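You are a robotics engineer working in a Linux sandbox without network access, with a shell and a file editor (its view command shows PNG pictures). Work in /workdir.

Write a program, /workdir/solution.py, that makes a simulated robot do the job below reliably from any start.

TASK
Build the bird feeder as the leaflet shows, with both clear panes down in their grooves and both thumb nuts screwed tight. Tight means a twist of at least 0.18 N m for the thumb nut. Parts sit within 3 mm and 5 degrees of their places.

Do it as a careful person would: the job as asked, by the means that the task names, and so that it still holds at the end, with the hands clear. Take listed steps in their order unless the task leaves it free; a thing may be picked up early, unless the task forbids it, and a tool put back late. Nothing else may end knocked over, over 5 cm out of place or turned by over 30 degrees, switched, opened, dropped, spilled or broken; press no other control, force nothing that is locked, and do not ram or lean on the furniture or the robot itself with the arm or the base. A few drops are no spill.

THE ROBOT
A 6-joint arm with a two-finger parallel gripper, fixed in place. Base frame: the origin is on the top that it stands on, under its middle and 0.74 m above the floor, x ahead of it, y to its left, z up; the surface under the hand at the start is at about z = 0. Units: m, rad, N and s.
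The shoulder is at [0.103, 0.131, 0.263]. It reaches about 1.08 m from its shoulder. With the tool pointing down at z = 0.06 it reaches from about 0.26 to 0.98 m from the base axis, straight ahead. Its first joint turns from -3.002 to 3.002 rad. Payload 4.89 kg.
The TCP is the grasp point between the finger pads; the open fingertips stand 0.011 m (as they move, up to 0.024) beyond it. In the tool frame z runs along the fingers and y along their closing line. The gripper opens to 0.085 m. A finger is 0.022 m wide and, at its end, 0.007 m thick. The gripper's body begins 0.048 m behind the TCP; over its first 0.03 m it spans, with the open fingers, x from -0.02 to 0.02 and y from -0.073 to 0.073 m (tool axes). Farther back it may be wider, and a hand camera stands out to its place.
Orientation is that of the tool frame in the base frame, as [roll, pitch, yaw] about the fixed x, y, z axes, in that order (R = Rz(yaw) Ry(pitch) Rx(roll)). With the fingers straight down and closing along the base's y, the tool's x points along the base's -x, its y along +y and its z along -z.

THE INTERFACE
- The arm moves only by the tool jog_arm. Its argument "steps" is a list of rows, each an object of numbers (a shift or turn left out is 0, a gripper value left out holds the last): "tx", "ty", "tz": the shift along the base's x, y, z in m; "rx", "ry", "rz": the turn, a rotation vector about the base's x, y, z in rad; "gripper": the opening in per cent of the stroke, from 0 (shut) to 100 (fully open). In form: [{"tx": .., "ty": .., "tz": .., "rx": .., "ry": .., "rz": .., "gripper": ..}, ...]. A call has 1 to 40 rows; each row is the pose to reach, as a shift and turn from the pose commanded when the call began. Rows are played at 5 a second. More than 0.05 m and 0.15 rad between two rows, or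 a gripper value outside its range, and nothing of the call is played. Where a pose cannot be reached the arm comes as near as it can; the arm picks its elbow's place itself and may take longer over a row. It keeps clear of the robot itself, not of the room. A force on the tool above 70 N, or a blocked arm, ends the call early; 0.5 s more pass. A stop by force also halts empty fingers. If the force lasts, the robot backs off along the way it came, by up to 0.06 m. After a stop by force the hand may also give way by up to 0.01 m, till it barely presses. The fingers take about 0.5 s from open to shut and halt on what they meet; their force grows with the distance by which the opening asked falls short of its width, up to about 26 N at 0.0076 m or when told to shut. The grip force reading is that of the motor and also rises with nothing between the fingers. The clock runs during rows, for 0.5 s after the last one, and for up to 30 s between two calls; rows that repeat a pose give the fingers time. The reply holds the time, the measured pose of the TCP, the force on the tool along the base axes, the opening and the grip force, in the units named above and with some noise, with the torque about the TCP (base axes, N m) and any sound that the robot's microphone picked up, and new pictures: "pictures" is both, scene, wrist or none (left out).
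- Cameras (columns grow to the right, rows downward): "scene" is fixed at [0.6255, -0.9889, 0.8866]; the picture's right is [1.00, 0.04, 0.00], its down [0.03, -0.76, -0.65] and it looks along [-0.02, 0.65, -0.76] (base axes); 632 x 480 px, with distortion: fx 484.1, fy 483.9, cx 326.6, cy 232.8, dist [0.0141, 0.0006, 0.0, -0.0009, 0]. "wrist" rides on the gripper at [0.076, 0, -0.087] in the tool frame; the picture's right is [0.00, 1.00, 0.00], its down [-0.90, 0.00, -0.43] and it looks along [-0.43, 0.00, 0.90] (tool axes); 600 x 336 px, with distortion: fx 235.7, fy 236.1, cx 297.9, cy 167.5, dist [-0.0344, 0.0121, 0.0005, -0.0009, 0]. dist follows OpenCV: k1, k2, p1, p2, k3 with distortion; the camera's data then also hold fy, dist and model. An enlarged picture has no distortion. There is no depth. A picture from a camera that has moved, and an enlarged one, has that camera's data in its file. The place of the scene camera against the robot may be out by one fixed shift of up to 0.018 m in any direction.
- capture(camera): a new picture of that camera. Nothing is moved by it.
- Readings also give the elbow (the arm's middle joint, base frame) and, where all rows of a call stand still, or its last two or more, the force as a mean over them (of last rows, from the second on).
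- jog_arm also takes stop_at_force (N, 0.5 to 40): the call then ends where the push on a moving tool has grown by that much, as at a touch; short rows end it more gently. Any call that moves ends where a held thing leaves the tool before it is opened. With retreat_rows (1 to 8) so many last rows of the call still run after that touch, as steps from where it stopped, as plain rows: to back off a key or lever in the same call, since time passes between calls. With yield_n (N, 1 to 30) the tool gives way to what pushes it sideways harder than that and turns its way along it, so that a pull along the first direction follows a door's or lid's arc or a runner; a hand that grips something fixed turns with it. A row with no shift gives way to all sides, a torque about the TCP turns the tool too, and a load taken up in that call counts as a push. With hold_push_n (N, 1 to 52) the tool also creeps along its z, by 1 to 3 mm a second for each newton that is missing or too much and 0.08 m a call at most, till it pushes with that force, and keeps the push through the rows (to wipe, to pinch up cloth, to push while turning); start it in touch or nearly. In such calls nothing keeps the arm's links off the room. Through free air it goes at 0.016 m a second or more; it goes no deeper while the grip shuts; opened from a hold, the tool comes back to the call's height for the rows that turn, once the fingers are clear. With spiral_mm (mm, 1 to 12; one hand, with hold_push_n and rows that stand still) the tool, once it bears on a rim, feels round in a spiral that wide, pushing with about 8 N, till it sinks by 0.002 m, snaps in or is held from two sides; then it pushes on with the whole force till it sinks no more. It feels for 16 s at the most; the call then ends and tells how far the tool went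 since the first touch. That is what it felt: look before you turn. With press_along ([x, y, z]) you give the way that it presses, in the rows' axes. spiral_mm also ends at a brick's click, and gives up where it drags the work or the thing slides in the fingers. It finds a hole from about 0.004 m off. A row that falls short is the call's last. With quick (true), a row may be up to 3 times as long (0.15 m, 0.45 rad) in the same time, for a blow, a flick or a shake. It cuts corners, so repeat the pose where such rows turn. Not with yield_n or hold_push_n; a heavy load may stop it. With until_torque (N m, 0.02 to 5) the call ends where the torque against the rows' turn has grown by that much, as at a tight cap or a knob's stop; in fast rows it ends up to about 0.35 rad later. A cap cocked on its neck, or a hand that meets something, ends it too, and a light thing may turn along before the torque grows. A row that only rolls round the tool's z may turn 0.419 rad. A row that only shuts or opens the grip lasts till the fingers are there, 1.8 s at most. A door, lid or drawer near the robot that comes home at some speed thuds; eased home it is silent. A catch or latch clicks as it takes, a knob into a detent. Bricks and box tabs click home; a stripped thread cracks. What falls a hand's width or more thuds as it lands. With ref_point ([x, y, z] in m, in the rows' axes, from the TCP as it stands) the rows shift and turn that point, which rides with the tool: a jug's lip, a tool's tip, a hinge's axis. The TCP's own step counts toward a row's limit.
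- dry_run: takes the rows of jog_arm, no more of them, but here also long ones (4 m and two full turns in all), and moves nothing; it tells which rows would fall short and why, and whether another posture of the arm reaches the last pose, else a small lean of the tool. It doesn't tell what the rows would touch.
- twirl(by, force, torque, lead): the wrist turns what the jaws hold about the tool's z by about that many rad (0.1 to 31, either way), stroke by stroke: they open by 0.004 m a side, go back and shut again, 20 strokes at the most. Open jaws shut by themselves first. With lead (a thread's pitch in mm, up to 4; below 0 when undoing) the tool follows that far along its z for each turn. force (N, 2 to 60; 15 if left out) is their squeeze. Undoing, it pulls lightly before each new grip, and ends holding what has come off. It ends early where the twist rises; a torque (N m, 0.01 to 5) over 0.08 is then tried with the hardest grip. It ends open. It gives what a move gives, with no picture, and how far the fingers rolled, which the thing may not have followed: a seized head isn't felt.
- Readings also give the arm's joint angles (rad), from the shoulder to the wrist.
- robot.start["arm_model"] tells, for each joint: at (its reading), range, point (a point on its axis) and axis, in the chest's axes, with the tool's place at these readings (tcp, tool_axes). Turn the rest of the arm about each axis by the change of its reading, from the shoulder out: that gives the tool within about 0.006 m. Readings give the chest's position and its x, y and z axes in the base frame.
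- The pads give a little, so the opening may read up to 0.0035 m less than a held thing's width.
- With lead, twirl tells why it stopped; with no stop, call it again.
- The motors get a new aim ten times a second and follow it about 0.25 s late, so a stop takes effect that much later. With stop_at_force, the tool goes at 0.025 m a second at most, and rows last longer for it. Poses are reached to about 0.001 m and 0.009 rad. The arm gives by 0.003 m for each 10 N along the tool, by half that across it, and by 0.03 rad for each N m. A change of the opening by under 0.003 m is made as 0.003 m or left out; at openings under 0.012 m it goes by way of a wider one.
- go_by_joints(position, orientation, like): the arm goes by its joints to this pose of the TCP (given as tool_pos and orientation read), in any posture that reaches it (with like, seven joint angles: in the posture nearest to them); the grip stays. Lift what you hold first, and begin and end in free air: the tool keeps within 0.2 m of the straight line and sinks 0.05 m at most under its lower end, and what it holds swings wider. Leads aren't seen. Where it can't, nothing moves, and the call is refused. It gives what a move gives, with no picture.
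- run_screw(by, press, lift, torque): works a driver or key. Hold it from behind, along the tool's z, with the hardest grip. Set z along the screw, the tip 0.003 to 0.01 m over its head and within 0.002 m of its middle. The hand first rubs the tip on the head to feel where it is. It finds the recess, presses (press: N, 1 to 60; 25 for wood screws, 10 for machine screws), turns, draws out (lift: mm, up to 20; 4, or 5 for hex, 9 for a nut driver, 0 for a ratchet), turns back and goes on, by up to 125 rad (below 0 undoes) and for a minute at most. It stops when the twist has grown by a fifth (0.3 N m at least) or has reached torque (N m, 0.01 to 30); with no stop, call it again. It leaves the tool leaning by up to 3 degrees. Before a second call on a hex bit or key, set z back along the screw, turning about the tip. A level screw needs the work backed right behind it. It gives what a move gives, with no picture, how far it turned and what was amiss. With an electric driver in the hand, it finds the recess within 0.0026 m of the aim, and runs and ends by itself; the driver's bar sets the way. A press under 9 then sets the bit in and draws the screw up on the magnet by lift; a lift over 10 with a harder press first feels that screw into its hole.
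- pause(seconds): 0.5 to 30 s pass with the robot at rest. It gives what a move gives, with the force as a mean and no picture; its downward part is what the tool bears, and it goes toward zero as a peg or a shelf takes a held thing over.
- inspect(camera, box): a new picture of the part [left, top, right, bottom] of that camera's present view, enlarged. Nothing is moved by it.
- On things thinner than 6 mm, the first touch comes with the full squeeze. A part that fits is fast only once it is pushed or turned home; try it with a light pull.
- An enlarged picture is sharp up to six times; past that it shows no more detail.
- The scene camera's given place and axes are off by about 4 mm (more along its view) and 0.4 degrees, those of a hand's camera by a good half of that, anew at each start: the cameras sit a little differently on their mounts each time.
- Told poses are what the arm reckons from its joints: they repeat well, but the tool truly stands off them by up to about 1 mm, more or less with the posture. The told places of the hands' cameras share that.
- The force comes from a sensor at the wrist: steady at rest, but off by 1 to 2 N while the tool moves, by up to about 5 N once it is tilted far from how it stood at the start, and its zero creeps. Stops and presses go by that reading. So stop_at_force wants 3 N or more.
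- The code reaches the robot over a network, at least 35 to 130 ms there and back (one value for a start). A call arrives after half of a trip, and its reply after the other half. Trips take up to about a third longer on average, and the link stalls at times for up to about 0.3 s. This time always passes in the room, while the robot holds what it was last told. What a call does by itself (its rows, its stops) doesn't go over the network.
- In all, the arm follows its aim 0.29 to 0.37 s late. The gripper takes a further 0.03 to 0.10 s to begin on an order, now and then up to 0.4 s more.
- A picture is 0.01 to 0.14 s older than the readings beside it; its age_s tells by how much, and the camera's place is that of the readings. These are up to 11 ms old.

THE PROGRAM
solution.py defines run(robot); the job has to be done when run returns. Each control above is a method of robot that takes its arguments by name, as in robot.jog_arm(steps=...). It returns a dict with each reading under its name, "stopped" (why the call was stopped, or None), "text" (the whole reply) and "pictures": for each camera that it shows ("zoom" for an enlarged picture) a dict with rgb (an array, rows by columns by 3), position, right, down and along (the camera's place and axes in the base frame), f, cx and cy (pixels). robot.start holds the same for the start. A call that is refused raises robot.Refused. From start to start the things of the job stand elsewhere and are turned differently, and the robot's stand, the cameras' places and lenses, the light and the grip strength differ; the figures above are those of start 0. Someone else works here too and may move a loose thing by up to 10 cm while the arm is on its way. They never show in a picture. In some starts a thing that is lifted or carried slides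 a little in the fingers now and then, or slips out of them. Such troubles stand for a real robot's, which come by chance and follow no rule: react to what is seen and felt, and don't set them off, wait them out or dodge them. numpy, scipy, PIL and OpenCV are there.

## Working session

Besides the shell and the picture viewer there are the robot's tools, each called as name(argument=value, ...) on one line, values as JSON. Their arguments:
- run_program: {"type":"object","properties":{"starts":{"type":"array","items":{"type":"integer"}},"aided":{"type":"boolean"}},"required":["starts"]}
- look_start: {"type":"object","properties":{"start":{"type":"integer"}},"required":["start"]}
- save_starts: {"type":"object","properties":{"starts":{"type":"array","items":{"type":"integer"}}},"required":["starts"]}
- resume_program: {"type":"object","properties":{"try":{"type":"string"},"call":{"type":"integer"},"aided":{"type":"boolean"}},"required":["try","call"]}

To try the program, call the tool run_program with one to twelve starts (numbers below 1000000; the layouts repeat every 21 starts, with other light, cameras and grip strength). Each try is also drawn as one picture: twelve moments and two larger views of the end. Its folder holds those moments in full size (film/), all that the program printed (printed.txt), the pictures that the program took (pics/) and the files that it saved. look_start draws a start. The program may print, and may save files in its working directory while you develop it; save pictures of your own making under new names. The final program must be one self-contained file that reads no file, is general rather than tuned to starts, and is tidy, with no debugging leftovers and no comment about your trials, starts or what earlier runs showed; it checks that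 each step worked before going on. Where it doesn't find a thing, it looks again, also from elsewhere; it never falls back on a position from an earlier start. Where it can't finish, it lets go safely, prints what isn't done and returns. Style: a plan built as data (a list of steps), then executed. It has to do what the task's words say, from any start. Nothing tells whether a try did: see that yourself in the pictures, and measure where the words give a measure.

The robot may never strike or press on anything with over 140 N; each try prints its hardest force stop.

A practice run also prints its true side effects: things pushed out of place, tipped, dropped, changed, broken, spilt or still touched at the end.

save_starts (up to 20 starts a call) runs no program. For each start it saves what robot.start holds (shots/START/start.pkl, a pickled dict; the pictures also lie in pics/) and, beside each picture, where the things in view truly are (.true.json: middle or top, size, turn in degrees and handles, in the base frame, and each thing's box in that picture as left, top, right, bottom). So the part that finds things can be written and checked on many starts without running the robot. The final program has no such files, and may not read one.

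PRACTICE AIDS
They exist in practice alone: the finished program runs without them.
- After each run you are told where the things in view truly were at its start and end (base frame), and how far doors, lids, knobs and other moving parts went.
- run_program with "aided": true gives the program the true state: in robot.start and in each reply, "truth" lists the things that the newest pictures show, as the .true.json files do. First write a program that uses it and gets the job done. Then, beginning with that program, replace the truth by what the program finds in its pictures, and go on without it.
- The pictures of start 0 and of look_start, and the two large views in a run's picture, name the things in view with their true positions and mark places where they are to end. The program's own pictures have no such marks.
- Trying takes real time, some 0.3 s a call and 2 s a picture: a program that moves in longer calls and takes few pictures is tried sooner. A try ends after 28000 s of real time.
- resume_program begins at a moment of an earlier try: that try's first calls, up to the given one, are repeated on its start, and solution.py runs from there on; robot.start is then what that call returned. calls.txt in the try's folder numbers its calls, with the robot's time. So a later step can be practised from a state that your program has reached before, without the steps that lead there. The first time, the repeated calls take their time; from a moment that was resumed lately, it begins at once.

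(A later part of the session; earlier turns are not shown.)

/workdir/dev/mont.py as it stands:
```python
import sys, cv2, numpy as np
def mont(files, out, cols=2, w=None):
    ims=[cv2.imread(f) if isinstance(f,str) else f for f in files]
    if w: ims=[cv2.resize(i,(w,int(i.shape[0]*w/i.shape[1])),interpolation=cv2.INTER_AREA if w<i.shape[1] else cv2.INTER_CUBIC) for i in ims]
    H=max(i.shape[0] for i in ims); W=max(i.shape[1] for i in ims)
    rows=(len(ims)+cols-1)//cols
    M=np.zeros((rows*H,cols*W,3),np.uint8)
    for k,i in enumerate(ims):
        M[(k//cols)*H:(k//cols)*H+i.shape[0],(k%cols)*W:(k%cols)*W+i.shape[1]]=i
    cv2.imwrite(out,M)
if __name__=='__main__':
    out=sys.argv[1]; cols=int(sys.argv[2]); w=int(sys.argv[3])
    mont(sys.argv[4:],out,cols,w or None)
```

run_program(starts=[76,93,97,87,88,89,90,91,92,94,95,96], aided=true)

```text
start 76: the program ran to its end; ended at 1293 s after 499 calls; force stops 0; side effects: none; picture: runs/042_start76/film.png
truly, at the start (base frame, m): feeder floor middle [0.542, -0.256, 0.085], turned -39.0 degrees; gable middle [0.303, -0.126, 0.061], turned -133.0 degrees; hopper pane middle [0.242, -0.191, 0.044], turned -43.0 degrees; perch middle [0.408, -0.431, 0.02], turned -54.0 degrees; suet peg middle [0.514, -0.559, 0.045], turned -81.0 degrees; suet roll middle [0.693, -0.631, 0.023], turned -159.0 degrees; water dish middle [0.233, -0.305, 0.017], turned -30.0 degrees; sealing washer middle [0.809, -0.363, 0.005], turned 12.0 degrees; gable middle [0.341, -0.084, 0.061], turned -133.0 degrees; hopper pane middle [0.27, -0.162, 0.044], turned -43.0 degrees; perch middle [0.444, -0.405, 0.02], turned -54.0 degrees; suet peg middle [0.562, -0.551, 0.045], turned -81.0 degrees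; suet roll middle [0.843, -0.703, 0.023], turned -164.0 degrees; water dish middle [0.361, 0.072, 0.017], turned -38.0 degrees; sealing washer middle [0.628, -0.494, 0.005], turned -54.0 degrees; seed wedge middle [0.316, -0.326, 0.013], turned 38.0 degrees
truly, at the end (base frame, m): feeder floor middle [0.54, -0.254, 0.085], turned -40.0 degrees; gable middle [0.486, -0.209, 0.073], turned -40.0 degrees; hopper pane middle [0.517, -0.282, 0.068], turned -40.0 degrees; perch middle [0.486, -0.319, 0.036], turned -40.0 degrees; suet peg middle [0.413, -0.206, 0.046], turned -68.0 degrees; suet roll middle [0.667, -0.301, 0.041], turned -138.0 degrees; water dish middle [0.61, -0.37, 0.023], turned 15.0 degrees; sealing washer middle [0.487, -0.209, 0.152], turned -4.0 degrees; gable middle [0.594, -0.298, 0.073], turned 140.0 degrees; perch middle [0.595, -0.189, 0.036], turned -40.0 degrees; suet peg middle [0.667, -0.301, 0.046], turned -59.0 degrees; suet roll middle [0.413, -0.206, 0.041], turned -80.0 degrees; water dish middle [0.471, -0.137, 0.023], turned -61.0 degrees; sealing washer middle [0.594, -0.298, 0.152], turned -41.0 degrees; seed wedge middle [0.54, -0.253, 0.031], turned 140.0 degrees; feeder roof middle [0.541, -0.254, 0.119], turned 140.0 degrees
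left [] t=1293

start 93: the program ran to its end; ended at 1191 s after 531 calls; force stops 0; side effects: none; picture: runs/042_start93/film.png
truly, at the start (base frame, m): feeder floor middle [0.573, -0.311, 0.085], turned -39.0 degrees; gable middle [0.35, -0.056, 0.061], turned -106.0 degrees; hopper pane middle [0.325, -0.141, 0.044], turned -16.0 degrees; perch middle [0.453, -0.478, 0.02], turned -46.0 degrees; suet peg middle [0.535, -0.564, 0.045], turned -46.0 degrees; suet roll middle [0.713, -0.772, 0.023], turned -162.0 degrees; water dish middle [0.276, -0.368, 0.017], turned 85.0 degrees; sealing washer middle [0.373, -0.481, 0.005], turned 149.0 degrees; gable middle [0.366, -0.002, 0.061], turned -106.0 degrees; hopper pane middle [0.336, -0.103, 0.044], turned -16.0 degrees; perch middle [0.484, -0.448, 0.02], turned -46.0 degrees; suet peg middle [0.57, -0.53, 0.045], turned -46.0 degrees; suet roll middle [0.86, -0.668, 0.023], turned -106.0 degrees; water dish middle [0.243, -0.209, 0.017], turned 40.0 degrees; sealing washer middle [0.726, -0.452, 0.005], turned -127.0 degrees; seed wedge middle [0.379, -0.352, 0.013], turned -57.0 degrees
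truly, at the end (base frame, m): feeder floor middle [0.572, -0.311, 0.085], turned -40.0 degrees; gable middle [0.625, -0.355, 0.073], turned 140.0 degrees; perch middle [0.518, -0.376, 0.036], turned -40.0 degrees; suet peg middle [0.444, -0.263, 0.046], turned -41.0 degrees; suet roll middle [0.444, -0.264, 0.041], turned -150.0 degrees; water dish middle [0.641, -0.427, 0.023], turned 124.0 degrees; sealing washer middle [0.517, -0.266, 0.152], turned 171.0 degrees; gable middle [0.518, -0.266, 0.073], turned -40.0 degrees; perch middle [0.626, -0.245, 0.036], turned -40.0 degrees; suet peg middle [0.699, -0.358, 0.046], turned -30.0 degrees; suet roll middle [0.698, -0.359, 0.041], turned -175.0 degrees; water dish middle [0.502, -0.195, 0.023], turned 58.0 degrees; sealing washer middle [0.626, -0.355, 0.152], turned -108.0 degrees; feeder roof middle [0.572, -0.311, 0.119], turned -40.0 degrees; thumb nut middle [0.626, -0.355, 0.165], turned 143.0 degrees; thumb nut middle [0.518, -0.266, 0.165], turned -20.0 degrees
left [] t=1191

start 97: the program ran to its end; ended at 1236 s after 567 calls; force stops 0; side effects: none; picture: runs/042_start97/film.png
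truly, at the start (base frame, m): feeder floor middle [0.542, -0.256, 0.085], turned -39.0 degrees; gable middle [0.303, -0.126, 0.061], turned -133.0 degrees; hopper pane middle [0.242, -0.191, 0.044], turned -43.0 degrees; perch middle [0.408, -0.431, 0.02], turned -54.0 degrees; suet peg middle [0.514, -0.559, 0.045], turned -81.0 degrees; suet roll middle [0.693, -0.631, 0.023], turned -159.0 degrees; water dish middle [0.233, -0.305, 0.017], turned -30.0 degrees; sealing washer middle [0.809, -0.363, 0.005], turned 12.0 degrees; gable middle [0.341, -0.084, 0.061], turned -133.0 degrees; hopper pane middle [0.27, -0.162, 0.044], turned -43.0 degrees; perch middle [0.444, -0.405, 0.02], turned -54.0 degrees; suet peg middle [0.562, -0.551, 0.045], turned -81.0 degrees; suet roll middle [0.843, -0.703, 0.023], turned -164.0 degrees; water dish middle [0.361, 0.072, 0.017], turned -38.0 degrees; sealing washer middle [0.628, -0.494, 0.005], turned -54.0 degrees; seed wedge middle [0.316, -0.326, 0.013], turned 38.0 degrees
truly, at the end (base frame, m): feeder floor middle [0.541, -0.254, 0.085], turned -40.0 degrees; gable middle [0.487, -0.21, 0.073], turned -40.0 degrees; hopper pane middle [0.518, -0.282, 0.068], turned -40.0 degrees; perch middle [0.487, -0.32, 0.036], turned -39.0 degrees; suet peg middle [0.414, -0.208, 0.046], turned -66.0 degrees; suet roll middle [0.669, -0.301, 0.041], turned -144.0 degrees; water dish middle [0.611, -0.371, 0.023], turned 15.0 degrees; sealing washer middle [0.488, -0.21, 0.152], turned 3.0 degrees; gable middle [0.595, -0.299, 0.073], turned 140.0 degrees; perch middle [0.595, -0.189, 0.036], turned -40.0 degrees; suet peg middle [0.668, -0.301, 0.046], turned -61.0 degrees; suet roll middle [0.414, -0.208, 0.041],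 turned -77.0 degrees; water dish middle [0.471, -0.138, 0.023], turned -63.0 degrees; sealing washer middle [0.595, -0.298, 0.152], turned -40.0 degrees; feeder roof middle [0.541, -0.255, 0.119], turned 141.0 degrees; thumb nut middle [0.487, -0.21, 0.165], turned -52.0 degrees
Trouble with the suet roll: the suet roll left the fingers
Trouble with the roof: the roof left the fingers
left [] t=1236

start 87: the program ran to its end; ended at 1397 s after 544 calls; force stops 0; side effects: none; picture: runs/042_start87/film.png
truly, at the start (base frame, m): feeder floor middle [0.565, -0.273, 0.085], turned -40.0 degrees; gable middle [0.385, -0.077, 0.061], turned -143.0 degrees; hopper pane middle [0.314, -0.13, 0.044], turned -53.0 degrees; perch middle [0.405, -0.459, 0.02], turned -37.0 degrees; suet peg middle [0.482, -0.547, 0.045], turned -48.0 degrees; suet roll middle [0.848, -0.667, 0.023], turned 37.0 degrees; water dish middle [0.269, -0.199, 0.017], turned -16.0 degrees; sealing washer middle [0.772, -0.595, 0.005], turned 8.0 degrees; gable middle [0.431, -0.043, 0.061], turned -143.0 degrees; hopper pane middle [0.346, -0.106, 0.044], turned -53.0 degrees; perch middle [0.431, -0.423, 0.02], turned -37.0 degrees; suet peg middle [0.518, -0.515, 0.045], turned -48.0 degrees; suet roll middle [0.72, -0.704, 0.023], turned 177.0 degrees; water dish middle [0.294, 0.005, 0.017], turned -50.0 degrees; sealing washer middle [0.593, -0.535, 0.005], turned 120.0 degrees; seed wedge middle [0.328, -0.278, 0.013], turned -34.0 degrees
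truly, at the end (base frame, m): feeder floor middle [0.565, -0.272, 0.085], turned -40.0 degrees; gable middle [0.618, -0.316, 0.073], turned 141.0 degrees; hopper pane middle [0.542, -0.3, 0.068], turned -40.0 degrees; perch middle [0.511, -0.337, 0.036], turned -40.0 degrees; suet peg middle [0.438, -0.225, 0.046], turned -38.0 degrees; suet roll middle [0.436, -0.225, 0.041], turned 91.0 degrees; water dish middle [0.635, -0.388, 0.023], turned -2.0 degrees; sealing washer middle [0.511, -0.228, 0.152], turned 152.0 degrees; gable middle [0.511, -0.228, 0.073], turned -39.0 degrees; perch middle [0.619, -0.207, 0.036], turned -40.0 degrees; suet peg middle [0.692, -0.318, 0.046], turned -24.0 degrees; suet roll middle [0.692, -0.319, 0.041], turned -172.0 degrees; water dish middle [0.495, -0.156, 0.023], turned -93.0 degrees; sealing washer middle [0.618, -0.316, 0.152], turned 138.0 degrees; feeder roof middle [0.565, -0.272, 0.119], turned -40.0 degrees; thumb nut middle [0.511, -0.227, 0.165], turned 23.0 degrees
left [] t=1397

start 88: the program ran to its end; ended at 1297 s after 564 calls; force stops 0; side effects: none; picture: runs/042_start88/film.png
truly, at the start (base frame, m): feeder floor middle [0.526, -0.285, 0.085], turned -49.0 degrees; gable middle [0.355, -0.056, 0.061], turned -141.0 degrees; hopper pane middle [0.286, -0.112, 0.044], turned -51.0 degrees; perch middle [0.376, -0.441, 0.02], turned -56.0 degrees; suet peg middle [0.481, -0.543, 0.045], turned -36.0 degrees; suet roll middle [0.719, -0.659, 0.023], turned -116.0 degrees; water dish middle [0.238, -0.32, 0.017], turned 139.0 degrees; sealing washer middle [0.657, -0.475, 0.005], turned -14.0 degrees; gable middle [0.399, -0.019, 0.061], turned -141.0 degrees; hopper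 pane middle [0.317, -0.087, 0.044], turned -51.0 degrees; perch middle [0.412, -0.417, 0.02], turned -56.0 degrees; suet peg middle [0.509, -0.504, 0.045], turned -36.0 degrees; suet roll middle [0.629, -0.691, 0.023], turned -43.0 degrees; water dish middle [0.189, -0.152, 0.017], turned -32.0 degrees; sealing washer middle [0.639, -0.561, 0.005], turned 46.0 degrees; seed wedge middle [0.3, -0.287, 0.013], turned -46.0 degrees
truly, at the end (base frame, m): feeder floor middle [0.525, -0.284, 0.085], turned -50.0 degrees; gable middle [0.571, -0.338, 0.073], turned 130.0 degrees; perch middle [0.461, -0.34, 0.036], turned -49.0 degrees; suet peg middle [0.408, -0.216, 0.046], turned -35.0 degrees; suet roll middle [0.408, -0.217, 0.041], turned 45.0 degrees; water dish middle [0.574, -0.411, 0.023], turned 170.0 degrees; sealing washer middle [0.571, -0.338, 0.152], turned -15.0 degrees; perch middle [0.59, -0.229, 0.036], turned -49.0 degrees; suet peg middle [0.643, -0.352, 0.046], turned -30.0 degrees; suet roll middle [0.642, -0.352, 0.041], turned -27.0 degrees; water dish middle [0.477, -0.157, 0.023], turned 32.0 degrees; sealing washer middle [0.481, -0.231, 0.152], turned 53.0 degrees; feeder roof middle [0.526, -0.285, 0.119], turned -49.0 degrees; thumb nut middle [0.48, -0.231, 0.165], turned -60.0 degrees; thumb nut middle [0.571, -0.337, 0.165], turned 61.0 degrees; leaflet middle [0.748, -0.103, 0.133], turned -45.0 degrees
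Trouble with the seed wedge: the seed wedge left the fingers
left [] t=1297

start 89: the program ran to its end; ended at 1146 s after 490 calls; force stops 0; side effects: none; picture: runs/042_start89/film.png
truly, at the start (base frame, m): feeder floor middle [0.268, 0.533, 0.085], turned 56.0 degrees; gable middle [0.069, 0.337, 0.061], turned -38.0 degrees; hopper pane middle [0.138, 0.282, 0.044], turned 52.0 degrees; perch middle [0.483, 0.404, 0.02], turned 47.0 degrees; suet peg middle [0.578, 0.504, 0.045], turned 39.0 degrees; suet roll middle [0.704, 0.769, 0.023], turned 143.0 degrees; water dish middle [0.239, 0.21, 0.017], turned -11.0 degrees; sealing washer middle [0.518, 0.614, 0.005], turned 57.0 degrees; gable middle [0.024, 0.372, 0.061], turned -38.0 degrees; hopper pane middle [0.107, 0.306, 0.044], turned 52.0 degrees; perch middle [0.451, 0.434, 0.02], turned 47.0 degrees; suet peg middle [0.548, 0.542, 0.045], turned 39.0 degrees; suet roll middle [0.684, 0.628, 0.023], turned 101.0 degrees; water dish middle [0.332, 0.243, 0.017], turned 176.0 degrees; sealing washer middle [0.74, 0.693, 0.005], turned 122.0 degrees; seed wedge middle [0.301, 0.325, 0.013], turned 45.0 degrees
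truly, at the end (base frame, m): feeder floor middle [0.267, 0.533, 0.085], turned 56.0 degrees; gable middle [0.307, 0.59, 0.073], turned -125.0 degrees; perch middle [0.338, 0.484, 0.036], turned 56.0 degrees; suet peg middle [0.232, 0.402, 0.046], turned 55.0 degrees; suet roll middle [0.234, 0.402, 0.041], turned -105.0 degrees; water dish middle [0.158, 0.453, 0.023], turned -6.0 degrees; sealing washer middle [0.307, 0.591, 0.152], turned 67.0 degrees; gable middle [0.227, 0.475, 0.073], turned 55.0 degrees; perch middle [0.197, 0.581, 0.036], turned 56.0 degrees; suet peg middle [0.303, 0.664, 0.046], turned 54.0 degrees; suet roll middle [0.303, 0.664, 0.041], turned 124.0 degrees; water dish middle [0.377, 0.612, 0.023], turned -145.0 degrees; sealing washer middle [0.228, 0.475, 0.152], turned 145.0 degrees; feeder roof middle [0.268, 0.533, 0.119], turned -124.0 degrees; thumb nut middle [0.228, 0.475, 0.165], turned 74.0 degrees; thumb nut middle [0.307, 0.59, 0.165], turned -34.0 degrees
left [] t=1146

start 90: the program ran to its end; ended at 1213 s after 553 calls; force stops 0; side effects: none; picture: runs/042_start90/film.png
truly, at the start (base frame, m): feeder floor middle [0.508, -0.302, 0.085], turned -31.0 degrees; gable middle [0.355, -0.089, 0.061], turned -140.0 degrees; hopper pane middle [0.287, -0.147, 0.044], turned -50.0 degrees; perch middle [0.394, -0.505, 0.02], turned -59.0 degrees; suet peg middle [0.465, -0.61, 0.045], turned -57.0 degrees; suet roll middle [0.565, -0.632, 0.023], turned -163.0 degrees; water dish middle [0.223, -0.418, 0.017], turned 7.0 degrees; sealing washer middle [0.523, -0.677, 0.005], turned -128.0 degrees; gable middle [0.398, -0.052, 0.061], turned -140.0 degrees; hopper pane middle [0.318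, -0.121, 0.044], turned -50.0 degrees; perch middle [0.432, -0.483, 0.02], turned -59.0 degrees; suet peg middle [0.505, -0.584, 0.045], turned -57.0 degrees; suet roll middle [0.724, -0.797, 0.023], turned 13.0 degrees; water dish middle [0.225, -0.189, 0.017], turned 118.0 degrees; sealing washer middle [0.598, -0.688, 0.005], turned 152.0 degrees; seed wedge middle [0.306, -0.381, 0.013], turned -56.0 degrees
truly, at the end (base frame, m): feeder floor middle [0.507, -0.301, 0.085], turned -31.0 degrees; gable middle [0.566, -0.337, 0.073], turned 149.0 degrees; hopper pane middle [0.488, -0.332, 0.068], turned -31.0 degrees; perch middle [0.463, -0.373, 0.036], turned -31.0 degrees; suet peg middle [0.374, -0.272, 0.046], turned -41.0 degrees; suet roll middle [0.639, -0.328, 0.041], turned -153.0 degrees; water dish middle [0.421, -0.196, 0.023], turned 49.0 degrees; sealing washer middle [0.566, -0.337, 0.152], turned -104.0 degrees; gable middle [0.447, -0.265, 0.073], turned -31.0 degrees; perch middle [0.551, -0.228, 0.036], turned -31.0 degrees; suet peg middle [0.639, -0.328, 0.046], turned -40.0 degrees; suet roll middle [0.376, -0.272, 0.041], turned 70.0 degrees; water dish middle [0.592, -0.406, 0.023], turned 130.0 degrees; sealing washer middle [0.447, -0.265, 0.152], turned 168.0 degrees; feeder roof middle [0.506, -0.301, 0.119], turned 149.0 degrees; thumb nut middle [0.566, -0.337, 0.165], turned -151.0 degrees
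Trouble with the water dish: the water dish left the fingers
Trouble with the thumb nut: the fingers shut to 0 mm instead of on the thumb nut
left [] t=1213

start 91: the program ran to its end; ended at 1133 s after 491 calls; force stops 0; side effects: none; picture: runs/042_start91/film.png
truly, at the start (base frame, m): feeder floor middle [0.519, -0.328, 0.085], turned -42.0 degrees; gable middle [0.351, -0.044, 0.061], turned -127.0 degrees; hopper pane middle [0.297, -0.115, 0.044], turned -37.0 degrees; perch middle [0.375, -0.49, 0.02], turned -31.0 degrees; suet peg middle [0.447, -0.584, 0.045], turned -55.0 degrees; suet roll middle [0.541, -0.665, 0.023], turned 5.0 degrees; water dish middle [0.16, -0.329, 0.017], turned 178.0 degrees; sealing washer middle [0.616, -0.773, 0.005], turned -12.0 degrees; gable middle [0.385, 0.001, 0.061], turned -127.0 degrees; hopper pane middle [0.321, -0.083, 0.044], turned -37.0 degrees; perch middle [0.397, -0.452, 0.02], turned -31.0 degrees; suet peg middle [0.486, -0.557, 0.045], turned -55.0 degrees; suet roll middle [0.668, -0.73, 0.023], turned 53.0 degrees; water dish middle [0.253, -0.201, 0.017], turned -27.0 degrees; sealing washer middle [0.67, -0.469, 0.005], turned -88.0 degrees; seed wedge middle [0.288, -0.309, 0.013], turned -54.0 degrees
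truly, at the end (base frame, m): feeder floor middle [0.518, -0.326, 0.085], turned -43.0 degrees; gable middle [0.57, -0.373, 0.073], turned 137.0 degrees; perch middle [0.461, -0.388, 0.036], turned -43.0 degrees; suet peg middle [0.393, -0.272, 0.046], turned -45.0 degrees; suet roll middle [0.642, -0.379, 0.041], turned 33.0 degrees; water dish middle [0.453, -0.206, 0.023], turned -126.0 degrees; sealing washer middle [0.466, -0.279, 0.152], turned -11.0 degrees; perch middle [0.576, -0.263, 0.036], turned -43.0 degrees; suet peg middle [0.642, -0.379, 0.046], turned -33.0 degrees; suet roll middle [0.394, -0.272, 0.041], turned -155.0 degrees; water dish middle [0.582, -0.446, 0.023], turned -26.0 degrees; sealing washer middle [0.57, -0.373, 0.152], turned -79.0 degrees; feeder roof middle [0.518, -0.326, 0.119], turned -43.0 degrees; thumb nut middle [0.569, -0.373, 0.165], turned 61.0 degrees; thumb nut middle [0.466, -0.278, 0.165], turned -85.0 degrees; leaflet middle [0.691, -0.164, 0.133], turned -40.0 degrees
left [] t=1133

start 92: the program ran to its end; ended at 1247 s after 513 calls; force stops 0; side effects: none; picture: runs/042_start92/film.png
truly, at the start (base frame, m): feeder floor middle [0.527, -0.312, 0.085], turned -45.0 degrees; gable middle [0.343, -0.101, 0.061], turned -159.0 degrees; hopper pane middle [0.26, -0.132, 0.044], turned -69.0 degrees; perch middle [0.392, -0.456, 0.02], turned -49.0 degrees; suet peg middle [0.48, -0.562, 0.045], turned -35.0 degrees; suet roll middle [0.626, -0.698, 0.023], turned -26.0 degrees; water dish middle [0.279, -0.427, 0.017], turned -146.0 degrees; sealing washer middle [0.432, -0.62, 0.005], turned -36.0 degrees; gable middle [0.396, -0.081, 0.061], turned -159.0 degrees; hopper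 pane middle [0.297, -0.118, 0.044], turned -69.0 degrees; perch middle [0.426, -0.427, 0.02], turned -49.0 degrees; suet peg middle [0.508, -0.523, 0.045], turned -35.0 degrees; suet roll middle [0.791, -0.703, 0.023], turned 89.0 degrees; water dish middle [0.171, -0.28, 0.017], turned -63.0 degrees; sealing washer middle [0.75, -0.417, 0.005], turned 134.0 degrees; seed wedge middle [0.265, -0.256, 0.013], turned -38.0 degrees
truly, at the end (base frame, m): feeder floor middle [0.526, -0.311, 0.085], turned -46.0 degrees; gable middle [0.478, -0.261, 0.073], turned -46.0 degrees; hopper pane middle [0.501, -0.337, 0.068], turned -46.0 degrees; perch middle [0.466, -0.371, 0.036], turned -45.0 degrees; suet peg middle [0.405, -0.252, 0.046], turned -36.0 degrees; suet roll middle [0.649, -0.372, 0.041], turned -19.0 degrees; water dish middle [0.584, -0.434, 0.023], turned -110.0 degrees; sealing washer middle [0.478, -0.262, 0.152], turned -5.0 degrees; gable middle [0.576, -0.361, 0.073], turned 134.0 degrees; perch middle [0.587, -0.252, 0.036], turned -45.0 degrees; suet peg middle [0.648, -0.371, 0.046], turned -17.0 degrees; suet roll middle [0.405, -0.252, 0.041], turned 128.0 degrees; water dish middle [0.469, -0.189, 0.023], turned -16.0 degrees; sealing washer middle [0.575, -0.362, 0.152], turned 127.0 degrees; feeder roof middle [0.527, -0.311, 0.119], turned -45.0 degrees; thumb nut middle [0.575, -0.361, 0.165], turned 0.0 degrees
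Trouble with the pane: no clear way for the arm
left [] t=1247

start 94: the program ran to its end; ended at 910 s after 335 calls; force stops 0; side effects: none; picture: runs/042_start94/film.png
truly, at the start (base frame, m): feeder floor middle [0.552, -0.271, 0.085], turned -47.0 degrees; gable middle [0.351, -0.098, 0.061], turned -127.0 degrees; hopper pane middle [0.298, -0.169, 0.044], turned -37.0 degrees; perch middle [0.389, -0.431, 0.02], turned -57.0 degrees; suet peg middle [0.477, -0.56, 0.045], turned -52.0 degrees; suet roll middle [0.667, -0.546, 0.023], turned -82.0 degrees; water dish middle [0.331, 0.079, 0.017], turned -149.0 degrees; sealing washer middle [0.78, -0.692, 0.005], turned 106.0 degrees; gable middle [0.385, -0.052, 0.061], turned -127.0 degrees; hopper pane middle [0.322, -0.137, 0.044], turned -37.0 degrees; perch middle [0.426, -0.407, 0.02], turned -57.0 degrees; suet peg middle [0.514, -0.53, 0.045], turned -52.0 degrees; suet roll middle [0.568, -0.624, 0.023], turned -158.0 degrees; water dish middle [0.184, -0.187, 0.017], turned -7.0 degrees; sealing washer middle [0.714, -0.648, 0.005], turned 19.0 degrees; seed wedge middle [0.285, -0.273, 0.013], turned -36.0 degrees
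truly, at the end (base frame, m): feeder floor middle [0.552, -0.271, 0.085], turned -47.0 degrees; gable middle [0.351, -0.098, 0.061], turned -127.0 degrees; hopper pane middle [0.298, -0.169, 0.044], turned -37.0 degrees; perch middle [0.49, -0.328, 0.036], turned -47.0 degrees; suet peg middle [0.477, -0.56, 0.045], turned -52.0 degrees; suet roll middle [0.667, -0.546, 0.023], turned -82.0 degrees; water dish middle [0.331, 0.079, 0.017], turned -149.0 degrees; sealing washer middle [0.78, -0.692, 0.005], turned 106.0 degrees; gable middle [0.385, -0.052, 0.061], turned -127.0 degrees; hopper pane middle [0.322, -0.137, 0.044], turned -37.0 degrees; perch middle [0.614, -0.213, 0.036], turned -47.0 degrees; suet peg middle [0.514, -0.53, 0.045], turned -52.0 degrees; suet roll middle [0.568, -0.624, 0.023], turned -158.0 degrees; water dish middle [0.16, -0.109, 0.017], turned -8.0 degrees; sealing washer middle [0.714, -0.648, 0.005], turned 19.0 degrees; seed wedge middle [0.551, -0.271, 0.031], turned -47.0 degrees
Trouble with the water dish: no grip reaches the water dish
Trouble with the water dish: no grip reaches the water dish
Trouble with the water dish: no grip reaches the water dish
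Trouble with the water dish: no grip reaches the water dish
Trouble with the water dish: no grip reaches the water dish
Trouble with the water dish: no grip reaches the water dish
Trouble with the water dish: no grip reaches the water dish
Trouble with the water dish: no grip reaches the water dish
Trouble with the water dish: no grip reaches the water dish
Trouble with the water dish: no grip reaches the water dish
Stopped: the water dish can't be put in its place
left [3, 4, 5, 6, 7, 8, 9, 10, 11, 12, 13, 14, 15, 16, 17] t=910

start 95: the program ran to its end; ended at 1099 s after 479 calls; force stops 0; side effects: none; picture: runs/042_start95/film.png
truly, at the start (base frame, m): feeder floor middle [0.576, -0.26, 0.085], turned -45.0 degrees; gable middle [0.405, -0.055, 0.061], turned -148.0 degrees; hopper pane middle [0.33, -0.102, 0.044], turned -58.0 degrees; perch middle [0.408, -0.449, 0.02], turned -41.0 degrees; suet peg middle [0.513, -0.505, 0.045], turned -55.0 degrees; suet roll middle [0.648, -0.586, 0.023], turned 117.0 degrees; water dish middle [0.213, -0.235, 0.017], turned -136.0 degrees; sealing washer middle [0.691, -0.754, 0.005], turned 139.0 degrees; gable middle [0.453, -0.025, 0.061], turned -148.0 degrees; hopper pane middle [0.364, -0.081, 0.044], turned -58.0 degrees; perch middle [0.437, -0.416, 0.02], turned -41.0 degrees; suet peg middle [0.553, -0.478, 0.045], turned -55.0 degrees; suet roll middle [0.722, -0.67, 0.023], turned -147.0 degrees; water dish middle [0.253, -0.172, 0.017], turned -31.0 degrees; sealing washer middle [0.573, -0.666, 0.005], turned -90.0 degrees; seed wedge middle [0.292, -0.32, 0.013], turned -3.0 degrees
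truly, at the end (base frame, m): feeder floor middle [0.575, -0.259, 0.085], turned -45.0 degrees; gable middle [0.525, -0.21, 0.073], turned -45.0 degrees; hopper pane middle [0.549, -0.285, 0.068], turned -45.0 degrees; perch middle [0.515, -0.32, 0.036], turned -45.0 degrees; suet peg middle [0.452, -0.201, 0.046], turned -45.0 degrees; suet roll middle [0.698, -0.318, 0.041], turned 133.0 degrees; water dish middle [0.516, -0.138, 0.023], turned -106.0 degrees; sealing washer middle [0.526, -0.211, 0.152], turned 147.0 degrees; gable middle [0.625, -0.309, 0.073], turned 135.0 degrees; perch middle [0.635, -0.2, 0.036], turned -45.0 degrees; suet peg middle [0.697, -0.318, 0.046], turned -52.0 degrees; suet roll middle [0.453, -0.201, 0.041], turned -141.0 degrees; water dish middle [0.635, -0.382, 0.023], turned -2.0 degrees; sealing washer middle [0.625, -0.309, 0.152], turned -81.0 degrees; seed wedge middle [0.575, -0.26, 0.031], turned -45.0 degrees; feeder roof middle [0.576, -0.26, 0.119], turned 135.0 degrees
left [] t=1099

start 96: the program ran to its end; ended at 1519 s after 641 calls; force stops 0; side effects: none; picture: runs/042_start96/film.png
truly, at the start (base frame, m): feeder floor middle [0.62, 0.002, 0.085], turned -12.0 degrees; gable middle [0.364, 0.022, 0.061], turned -103.0 degrees; hopper pane middle [0.343, -0.064, 0.044], turned -13.0 degrees; perch middle [0.617, -0.213, 0.02], turned 6.0 degrees; suet peg middle [0.749, -0.218, 0.045], turned -7.0 degrees; suet roll middle [1.072, -0.192, 0.023], turned -119.0 degrees; water dish middle [0.452, -0.255, 0.017], turned -168.0 degrees; sealing washer middle [0.629, -0.271, 0.005], turned -110.0 degrees; gable middle [0.377, 0.077, 0.061], turned -103.0 degrees; hopper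 pane middle [0.352, -0.025, 0.044], turned -13.0 degrees; perch middle [0.613, -0.169, 0.02], turned 6.0 degrees; suet peg middle [0.755, -0.17, 0.045], turned -7.0 degrees; suet roll middle [0.823, -0.241, 0.023], turned -116.0 degrees; water dish middle [0.17, -0.071, 0.017], turned 37.0 degrees; sealing washer middle [0.873, -0.144, 0.005], turned 166.0 degrees; seed wedge middle [0.454, -0.172, 0.013], turned 7.0 degrees
truly, at the end (base frame, m): feeder floor middle [0.619, 0.003, 0.085], turned -12.0 degrees; perch middle [0.602, -0.08, 0.036], turned -12.0 degrees; suet peg middle [0.484, -0.014, 0.046], turned -7.0 degrees; suet roll middle [0.484, -0.015, 0.041], turned -13.0 degrees; water dish middle [0.735, -0.068, 0.023], turned -126.0 degrees; sealing washer middle [0.687, -0.011, 0.152], turned -82.0 degrees; gable middle [0.687, -0.012, 0.073], turned 168.0 degrees; perch middle [0.637, 0.086, 0.036], turned -12.0 degrees; suet peg middle [0.754, 0.02, 0.046], turned 6.0 degrees; suet roll middle [0.754, 0.02, 0.041], turned -102.0 degrees; water dish middle [0.504, 0.074, 0.023], turned 51.0 degrees; sealing washer middle [0.55, 0.018, 0.152], turned 171.0 degrees; feeder roof middle [0.62, 0.003, 0.119], turned 168.0 degrees; thumb nut middle [0.55, 0.017, 0.165], turned -120.0 degrees; thumb nut middle [0.687, -0.012, 0.165], turned -102.0 degrees; leaflet middle [0.623, 0.264, 0.133], turned 0.0 degrees
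Trouble with the pane: the pane left the fingers
Trouble with the pane: the pane left the fingers
Trouble with the roof: the roof left the fingers
left [] t=1519
```

```bash
cd /workdir && ls runs/042_start94 && grep -n "STEP\|Trouble\|trouble" runs/042_start94/trace.txt | head -60 && cat dev/lib.py && cat dev/v.py && cat dev/top.py
```

```text
calls.txt
film
film.png
log.pkl
pics
printed.txt
solution.py
trace.txt
59:STEP 0 seed wedge call 28 t=29
106:STEP 1 perch call 50 t=97
153:STEP 2 perch call 73 t=134
201:STEP 3 water dish call 96 t=166
import sys, pickle, glob, json, time, os
sys.path.insert(0,'/workdir/dev')
from mont import mont

for _f in sorted(glob.glob('/workdir/src/*.py')):
    exec(compile(open(_f).read(),_f,'exec'))
np.set_printoptions(precision=2,suppress=True,linewidth=170)
def overlay(view, items, k=2, others=(), label=None, gamma=0.7):
    im=cv2.resize(view.rgb[:,:,::-1],None,fx=k,fy=k,interpolation=cv2.INTER_CUBIC)
    im=(255*(im/255.)**gamma).astype(np.uint8)
    for shape,T in items:
        P,_=outline(shape.edges,T,view.eye); s=view.sees(P,np.concatenate([shape.solids_at(T),np.reshape(others,(-1,FACES,4))]))
        for u,v in view.project(P[s])[0]:
            cv2.circle(im,(int(((u+.5)*k-.5)*8),int(((v+.5)*k-.5)*8)),8 if k>1.2 else 4,(255,255,0),-1,cv2.LINE_AA,3)
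    if label: cv2.putText(im,label,(5,18),0,0.55,(0,255,255),1)
    return im
def shapefit(build, par, T, views, freedom, mount=None, reaches=(3,3,2,2,1.5,1,1,.8,.6,.6), others=(), sig=2.0, fixed=()):
    par=dict(par); names=[n for n in par if n not in fixed]
    for reach in reaches:
        reach*=MM; S=build(**par); Ss=[build(**{**par,n:par[n]+1e-5}) for n in names]; rows=[]
        for v in views:
            P,D=outline(S.edges,T,v.eye); s=v.sees(P,np.concatenate([S.solids_at(T),np.reshape(others,(-1,FACES,4))]))
            if not s.any(): continue
            o,w,m,sc=v.edge_offsets(P[s],D[s],reach)
            mv=[sg*p@F[:3,:3] for sg,F in ((1,T),(-1,v.camera)) for p in (m,np.cross(P[s]-F[:3,3],m))]
            sh=[np.sum((outline(x.edges,T,v.eye)[0][s]-P[s])*m,1)/1e-5 if len(x.edges)==len(P) else 0*o for x in Ss]
            rows.append(np.column_stack([o,w,0.08*MM+0.4/sc,*mv,*sh]))
        R=np.vstack(rows); sp=np.maximum(np.concatenate([freedom,[3*MM]*3+[.3*DEG]*3 if mount else np.zeros(6),[sig]*len(names)]),1e-9)
        o,w,nz,J=R[:,0],R[:,1],R[:,2],R[:,3:]*sp; c=np.zeros(len(sp))
        for _ in range(5):
            t=w/(1+((o-J@c)/(nz+reach/4))**2)**2/(3*nz)**2
            c=np.linalg.solve(J.T*t@J+np.eye(len(sp)),J.T@(t*o))
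        res=o-J@c; c*=sp; T=twisted(T,c[:6])
        if mount: mount.twist=mount.twist+c[6:12]
        for n,d in zip(names,c[12:]): par[n]+=d
    inl=(abs(res)<2.5*nz)&(w>.08)
    print({k:round(float(v),2) for k,v in par.items()},'pos',T[:3,3]*1000,'yaw %.2f'%(yaw_of(T)/DEG),'tilt %.2f match %.3f rms %.3f'%(tilt_of(T)/DEG,inl.mean(),res[inl].std()*1000))
    return par,T
def mounts_of(log):
    w=[l for l in log if l['cam']=='wrist'][0]; c=[l for l in log if l['cam']=='scene'][0]
    return {'wrist':Mount(inverse(w['T'])@told_place(w['pic'])),'scene':Mount(told_place(c['pic']))}
def view_of(l, mounts):
    sc=hand_shape(round(l['gap']*1000)).solids_at(l['T'])
    return View(l['pic'],mounts['wrist'],l['T'],sc[:5]) if l['cam']=='wrist' else View(l['pic'],mounts['scene'],np.eye(4),np.concatenate([sc,Posture(l['T']).solids()]))
def views_of(log, tags, mounts, zoom=None):
    return [view_of(l,mounts) for l in log if l['tag'].startswith(tags) and (zoom is None or l['zoom']==zoom)]
def true_floor(D):
    t=D['truth'][0] if isinstance(D['truth'],list) else D['truth']['things'][0]
    return flat(*t['centre'][:2],0,t['yaw']*DEG)
def load_world(s):
    W=pickle.load(open(f'/workdir/dev/world{s}.pkl','rb')); B=Bench()
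    K={k.name:k for k in (FLOOR,LEAFLET,ROOF,STAND,PEG_BLOCK,PERCH_RACK,DISH,ROLL,WEDGE,NUT,WASHER)}
    for n,T in W['things']:
        if n in K: B.add(K[n],T)
    return B
KINDS = {k.name: k for k in list(globals().values()) if isinstance(k, Kind)}
class Run:
    """a run's log.pkl: R.view(i), R.bench(i), R.show(i, names)"""
    def __init__(self, name):
        self.D=pickle.load(open(f'/workdir/runs/{name}/log.pkl','rb')); self.log=self.D['log']; self.old=name<'018'
        self.mounts={k:Mount(t) for k,(t,w) in self.D['mounts'].items()}
        for k,(t,w) in self.D['mounts'].items(): self.mounts[k].twist=w
    def view(self,i):
        l=self.log[i]
        if 'rgb' not in l['pic']: l['pic']['rgb']=cv2.imdecode(l['pic']['png'],1)
        return view_of(l,self.mounts)
    def bench(self,i=None,world=None):
        w=world or (self.log[i]['world'] if i is not None else self.D['world']); B=Bench()
        arm=Thing(None,self.log[-1 if i is None else i]['T'])
        B.things=[Thing(KINDS[n],T@PERCH.rests[0] if n=='perch' and self.old else T) for n,T,c in w]; B.pedestal=B.things[0]; B.arm=arm
        for t,(n,T,c) in zip(B.things,w): t.carrier=arm if c==-2 else None if c==-1 else B.things[c]
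        B.chart_table()
        return B
    def show(self,i,names=None,k=1,at=None):
        B=self.bench(i if at is None else at)
        B.arm.local=self.log[i]['T']
        return overlay(self.view(i),[(t.kind.shape,t.T) for t in B.things[1:] if names is None or t.kind.name in names],k,B.solids(),'%d %s #%d'%(i,self.log[i]['tag'],self.log[i]['call']))
def sheet(ims,cols=2,out='/workdir/dev/o.png',w=None):
    w=w or ims[0].shape[1]; ims=[cv2.resize(i,(w,int(i.shape[0]*w/i.shape[1])),interpolation=cv2.INTER_AREA) for i in ims]
    h=max(i.shape[0] for i in ims); S=np.zeros((h*((len(ims)+cols-1)//cols),w*cols,3),np.uint8)
    for n,i in enumerate(ims): S[n//cols*h:n//cols*h+i.shape[0],n%cols*w:n%cols*w+w]=i
    cv2.imwrite(out,S)
def find(R,tag,name=None,zoom=None,cam=None):
    out=[]
    for i,l in enumerate(R.log):
        held=[n for n,T,c in l['world'] if c==-2]
        if l['tag']==tag and (name is None or name in held) and zoom in (None,l['zoom']) and cam in (None,l['cam']): out.append(i)
    return out
def at_call(R,call): return [i for i,l in enumerate(R.log) if l['call']==call][0]
exec(open('/workdir/dev/top.py').read())
"""v.py RUN i,j,k [names|-|all] [cols] [width] -> dev/o.png"""
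import sys; exec(open('/workdir/dev/lib.py').read())
R=Run(sys.argv[1]); names=sys.argv[3] if len(sys.argv)>3 else 'all'
names=None if names=='all' else names.split(',')
sheet([R.show(int(i),names) for i in sys.argv[2].split(',')],int(sys.argv[4]) if len(sys.argv)>4 else 2,w=int(sys.argv[5]) if len(sys.argv)>5 else 600)
def top(B,extra=(),size=900,centre=None,span=1.5,hands=()):
    c=np.array(centre if centre is not None else B.all(FLOOR)[0].place[:2]); im=np.full((size,size,3),255,np.uint8)
    px=lambda P:np.rint(np.column_stack([(P[:,0]-c[0])/span+.5,.5-(P[:,1]-c[1])/span])*size).astype(np.int32)
    if B.table is not None:
        G=square(1.3,.01).reshape(-1,3); cv2.polylines(im,[cv2.convexHull(px(G[B.inland(G)>0]))],True,(200,200,200))
    for t in list(B.things)+list(extra):
        cv2.polylines(im,[cv2.convexHull(px(t.skin))],True,(0,0,255) if t in extra else (0,0,0)); cv2.putText(im,t.kind.name[-6:],tuple(map(int,px(t.place[None])[0])),0,.35,(255,0,0))
    for T in hands: cv2.polylines(im,[cv2.convexHull(px(apply(T,hand_shape(50).skin)))],True,(0,160,0))
    cv2.circle(im,tuple(map(int,px(PIVOT[None])[0])),4,(0,0,255),-1)
    return im
def state(R,key):
    S=R.D['states'][key]; B=Bench(); th=[Thing(KINDS[n],T) for n,T,c in S['world']]; arm=Thing(None,S['aim'])
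    for t,(n,T,c) in zip(th,S['world']): t.carrier=arm if c==-2 else None if c==-1 else th[c]
    n=len(th)-S['lost']; B.things,B.lost,B.pedestal=th[:n],th[n:],th[0]; B.chart_table()
    if 'walls' in S: B.table,B.walls=S['table'],S['walls']
    return B,S
def world_bench(s):
    w=pickle.load(open('/workdir/dev/worlds.pkl','rb'))[s]; B=Bench(); th=[Thing(KINDS[n],T) for n,T,c in w]
    for t,(n,T,c) in zip(th,w): t.carrier=None if c<0 else th[c]
    B.things,B.pedestal=th,th[0]; B.chart_table(); return B
def scatter(B,thing,rng,clear=10*MM):
    things,shape=B.group(thing); T0=thing.T
    for _ in range(200):
        T=shifted(T0,heading(rng.uniform(0,7))*rng.uniform(.05,.1))@flat(yaw=rng.uniform(-.2,.2))
        if B.room(apply(T,shape.skin),0.0,things)>clear and B.inland(T[:3,3])>-.04 and B.vacant(shape,T,things): thing.put(T); return True
    return False
```

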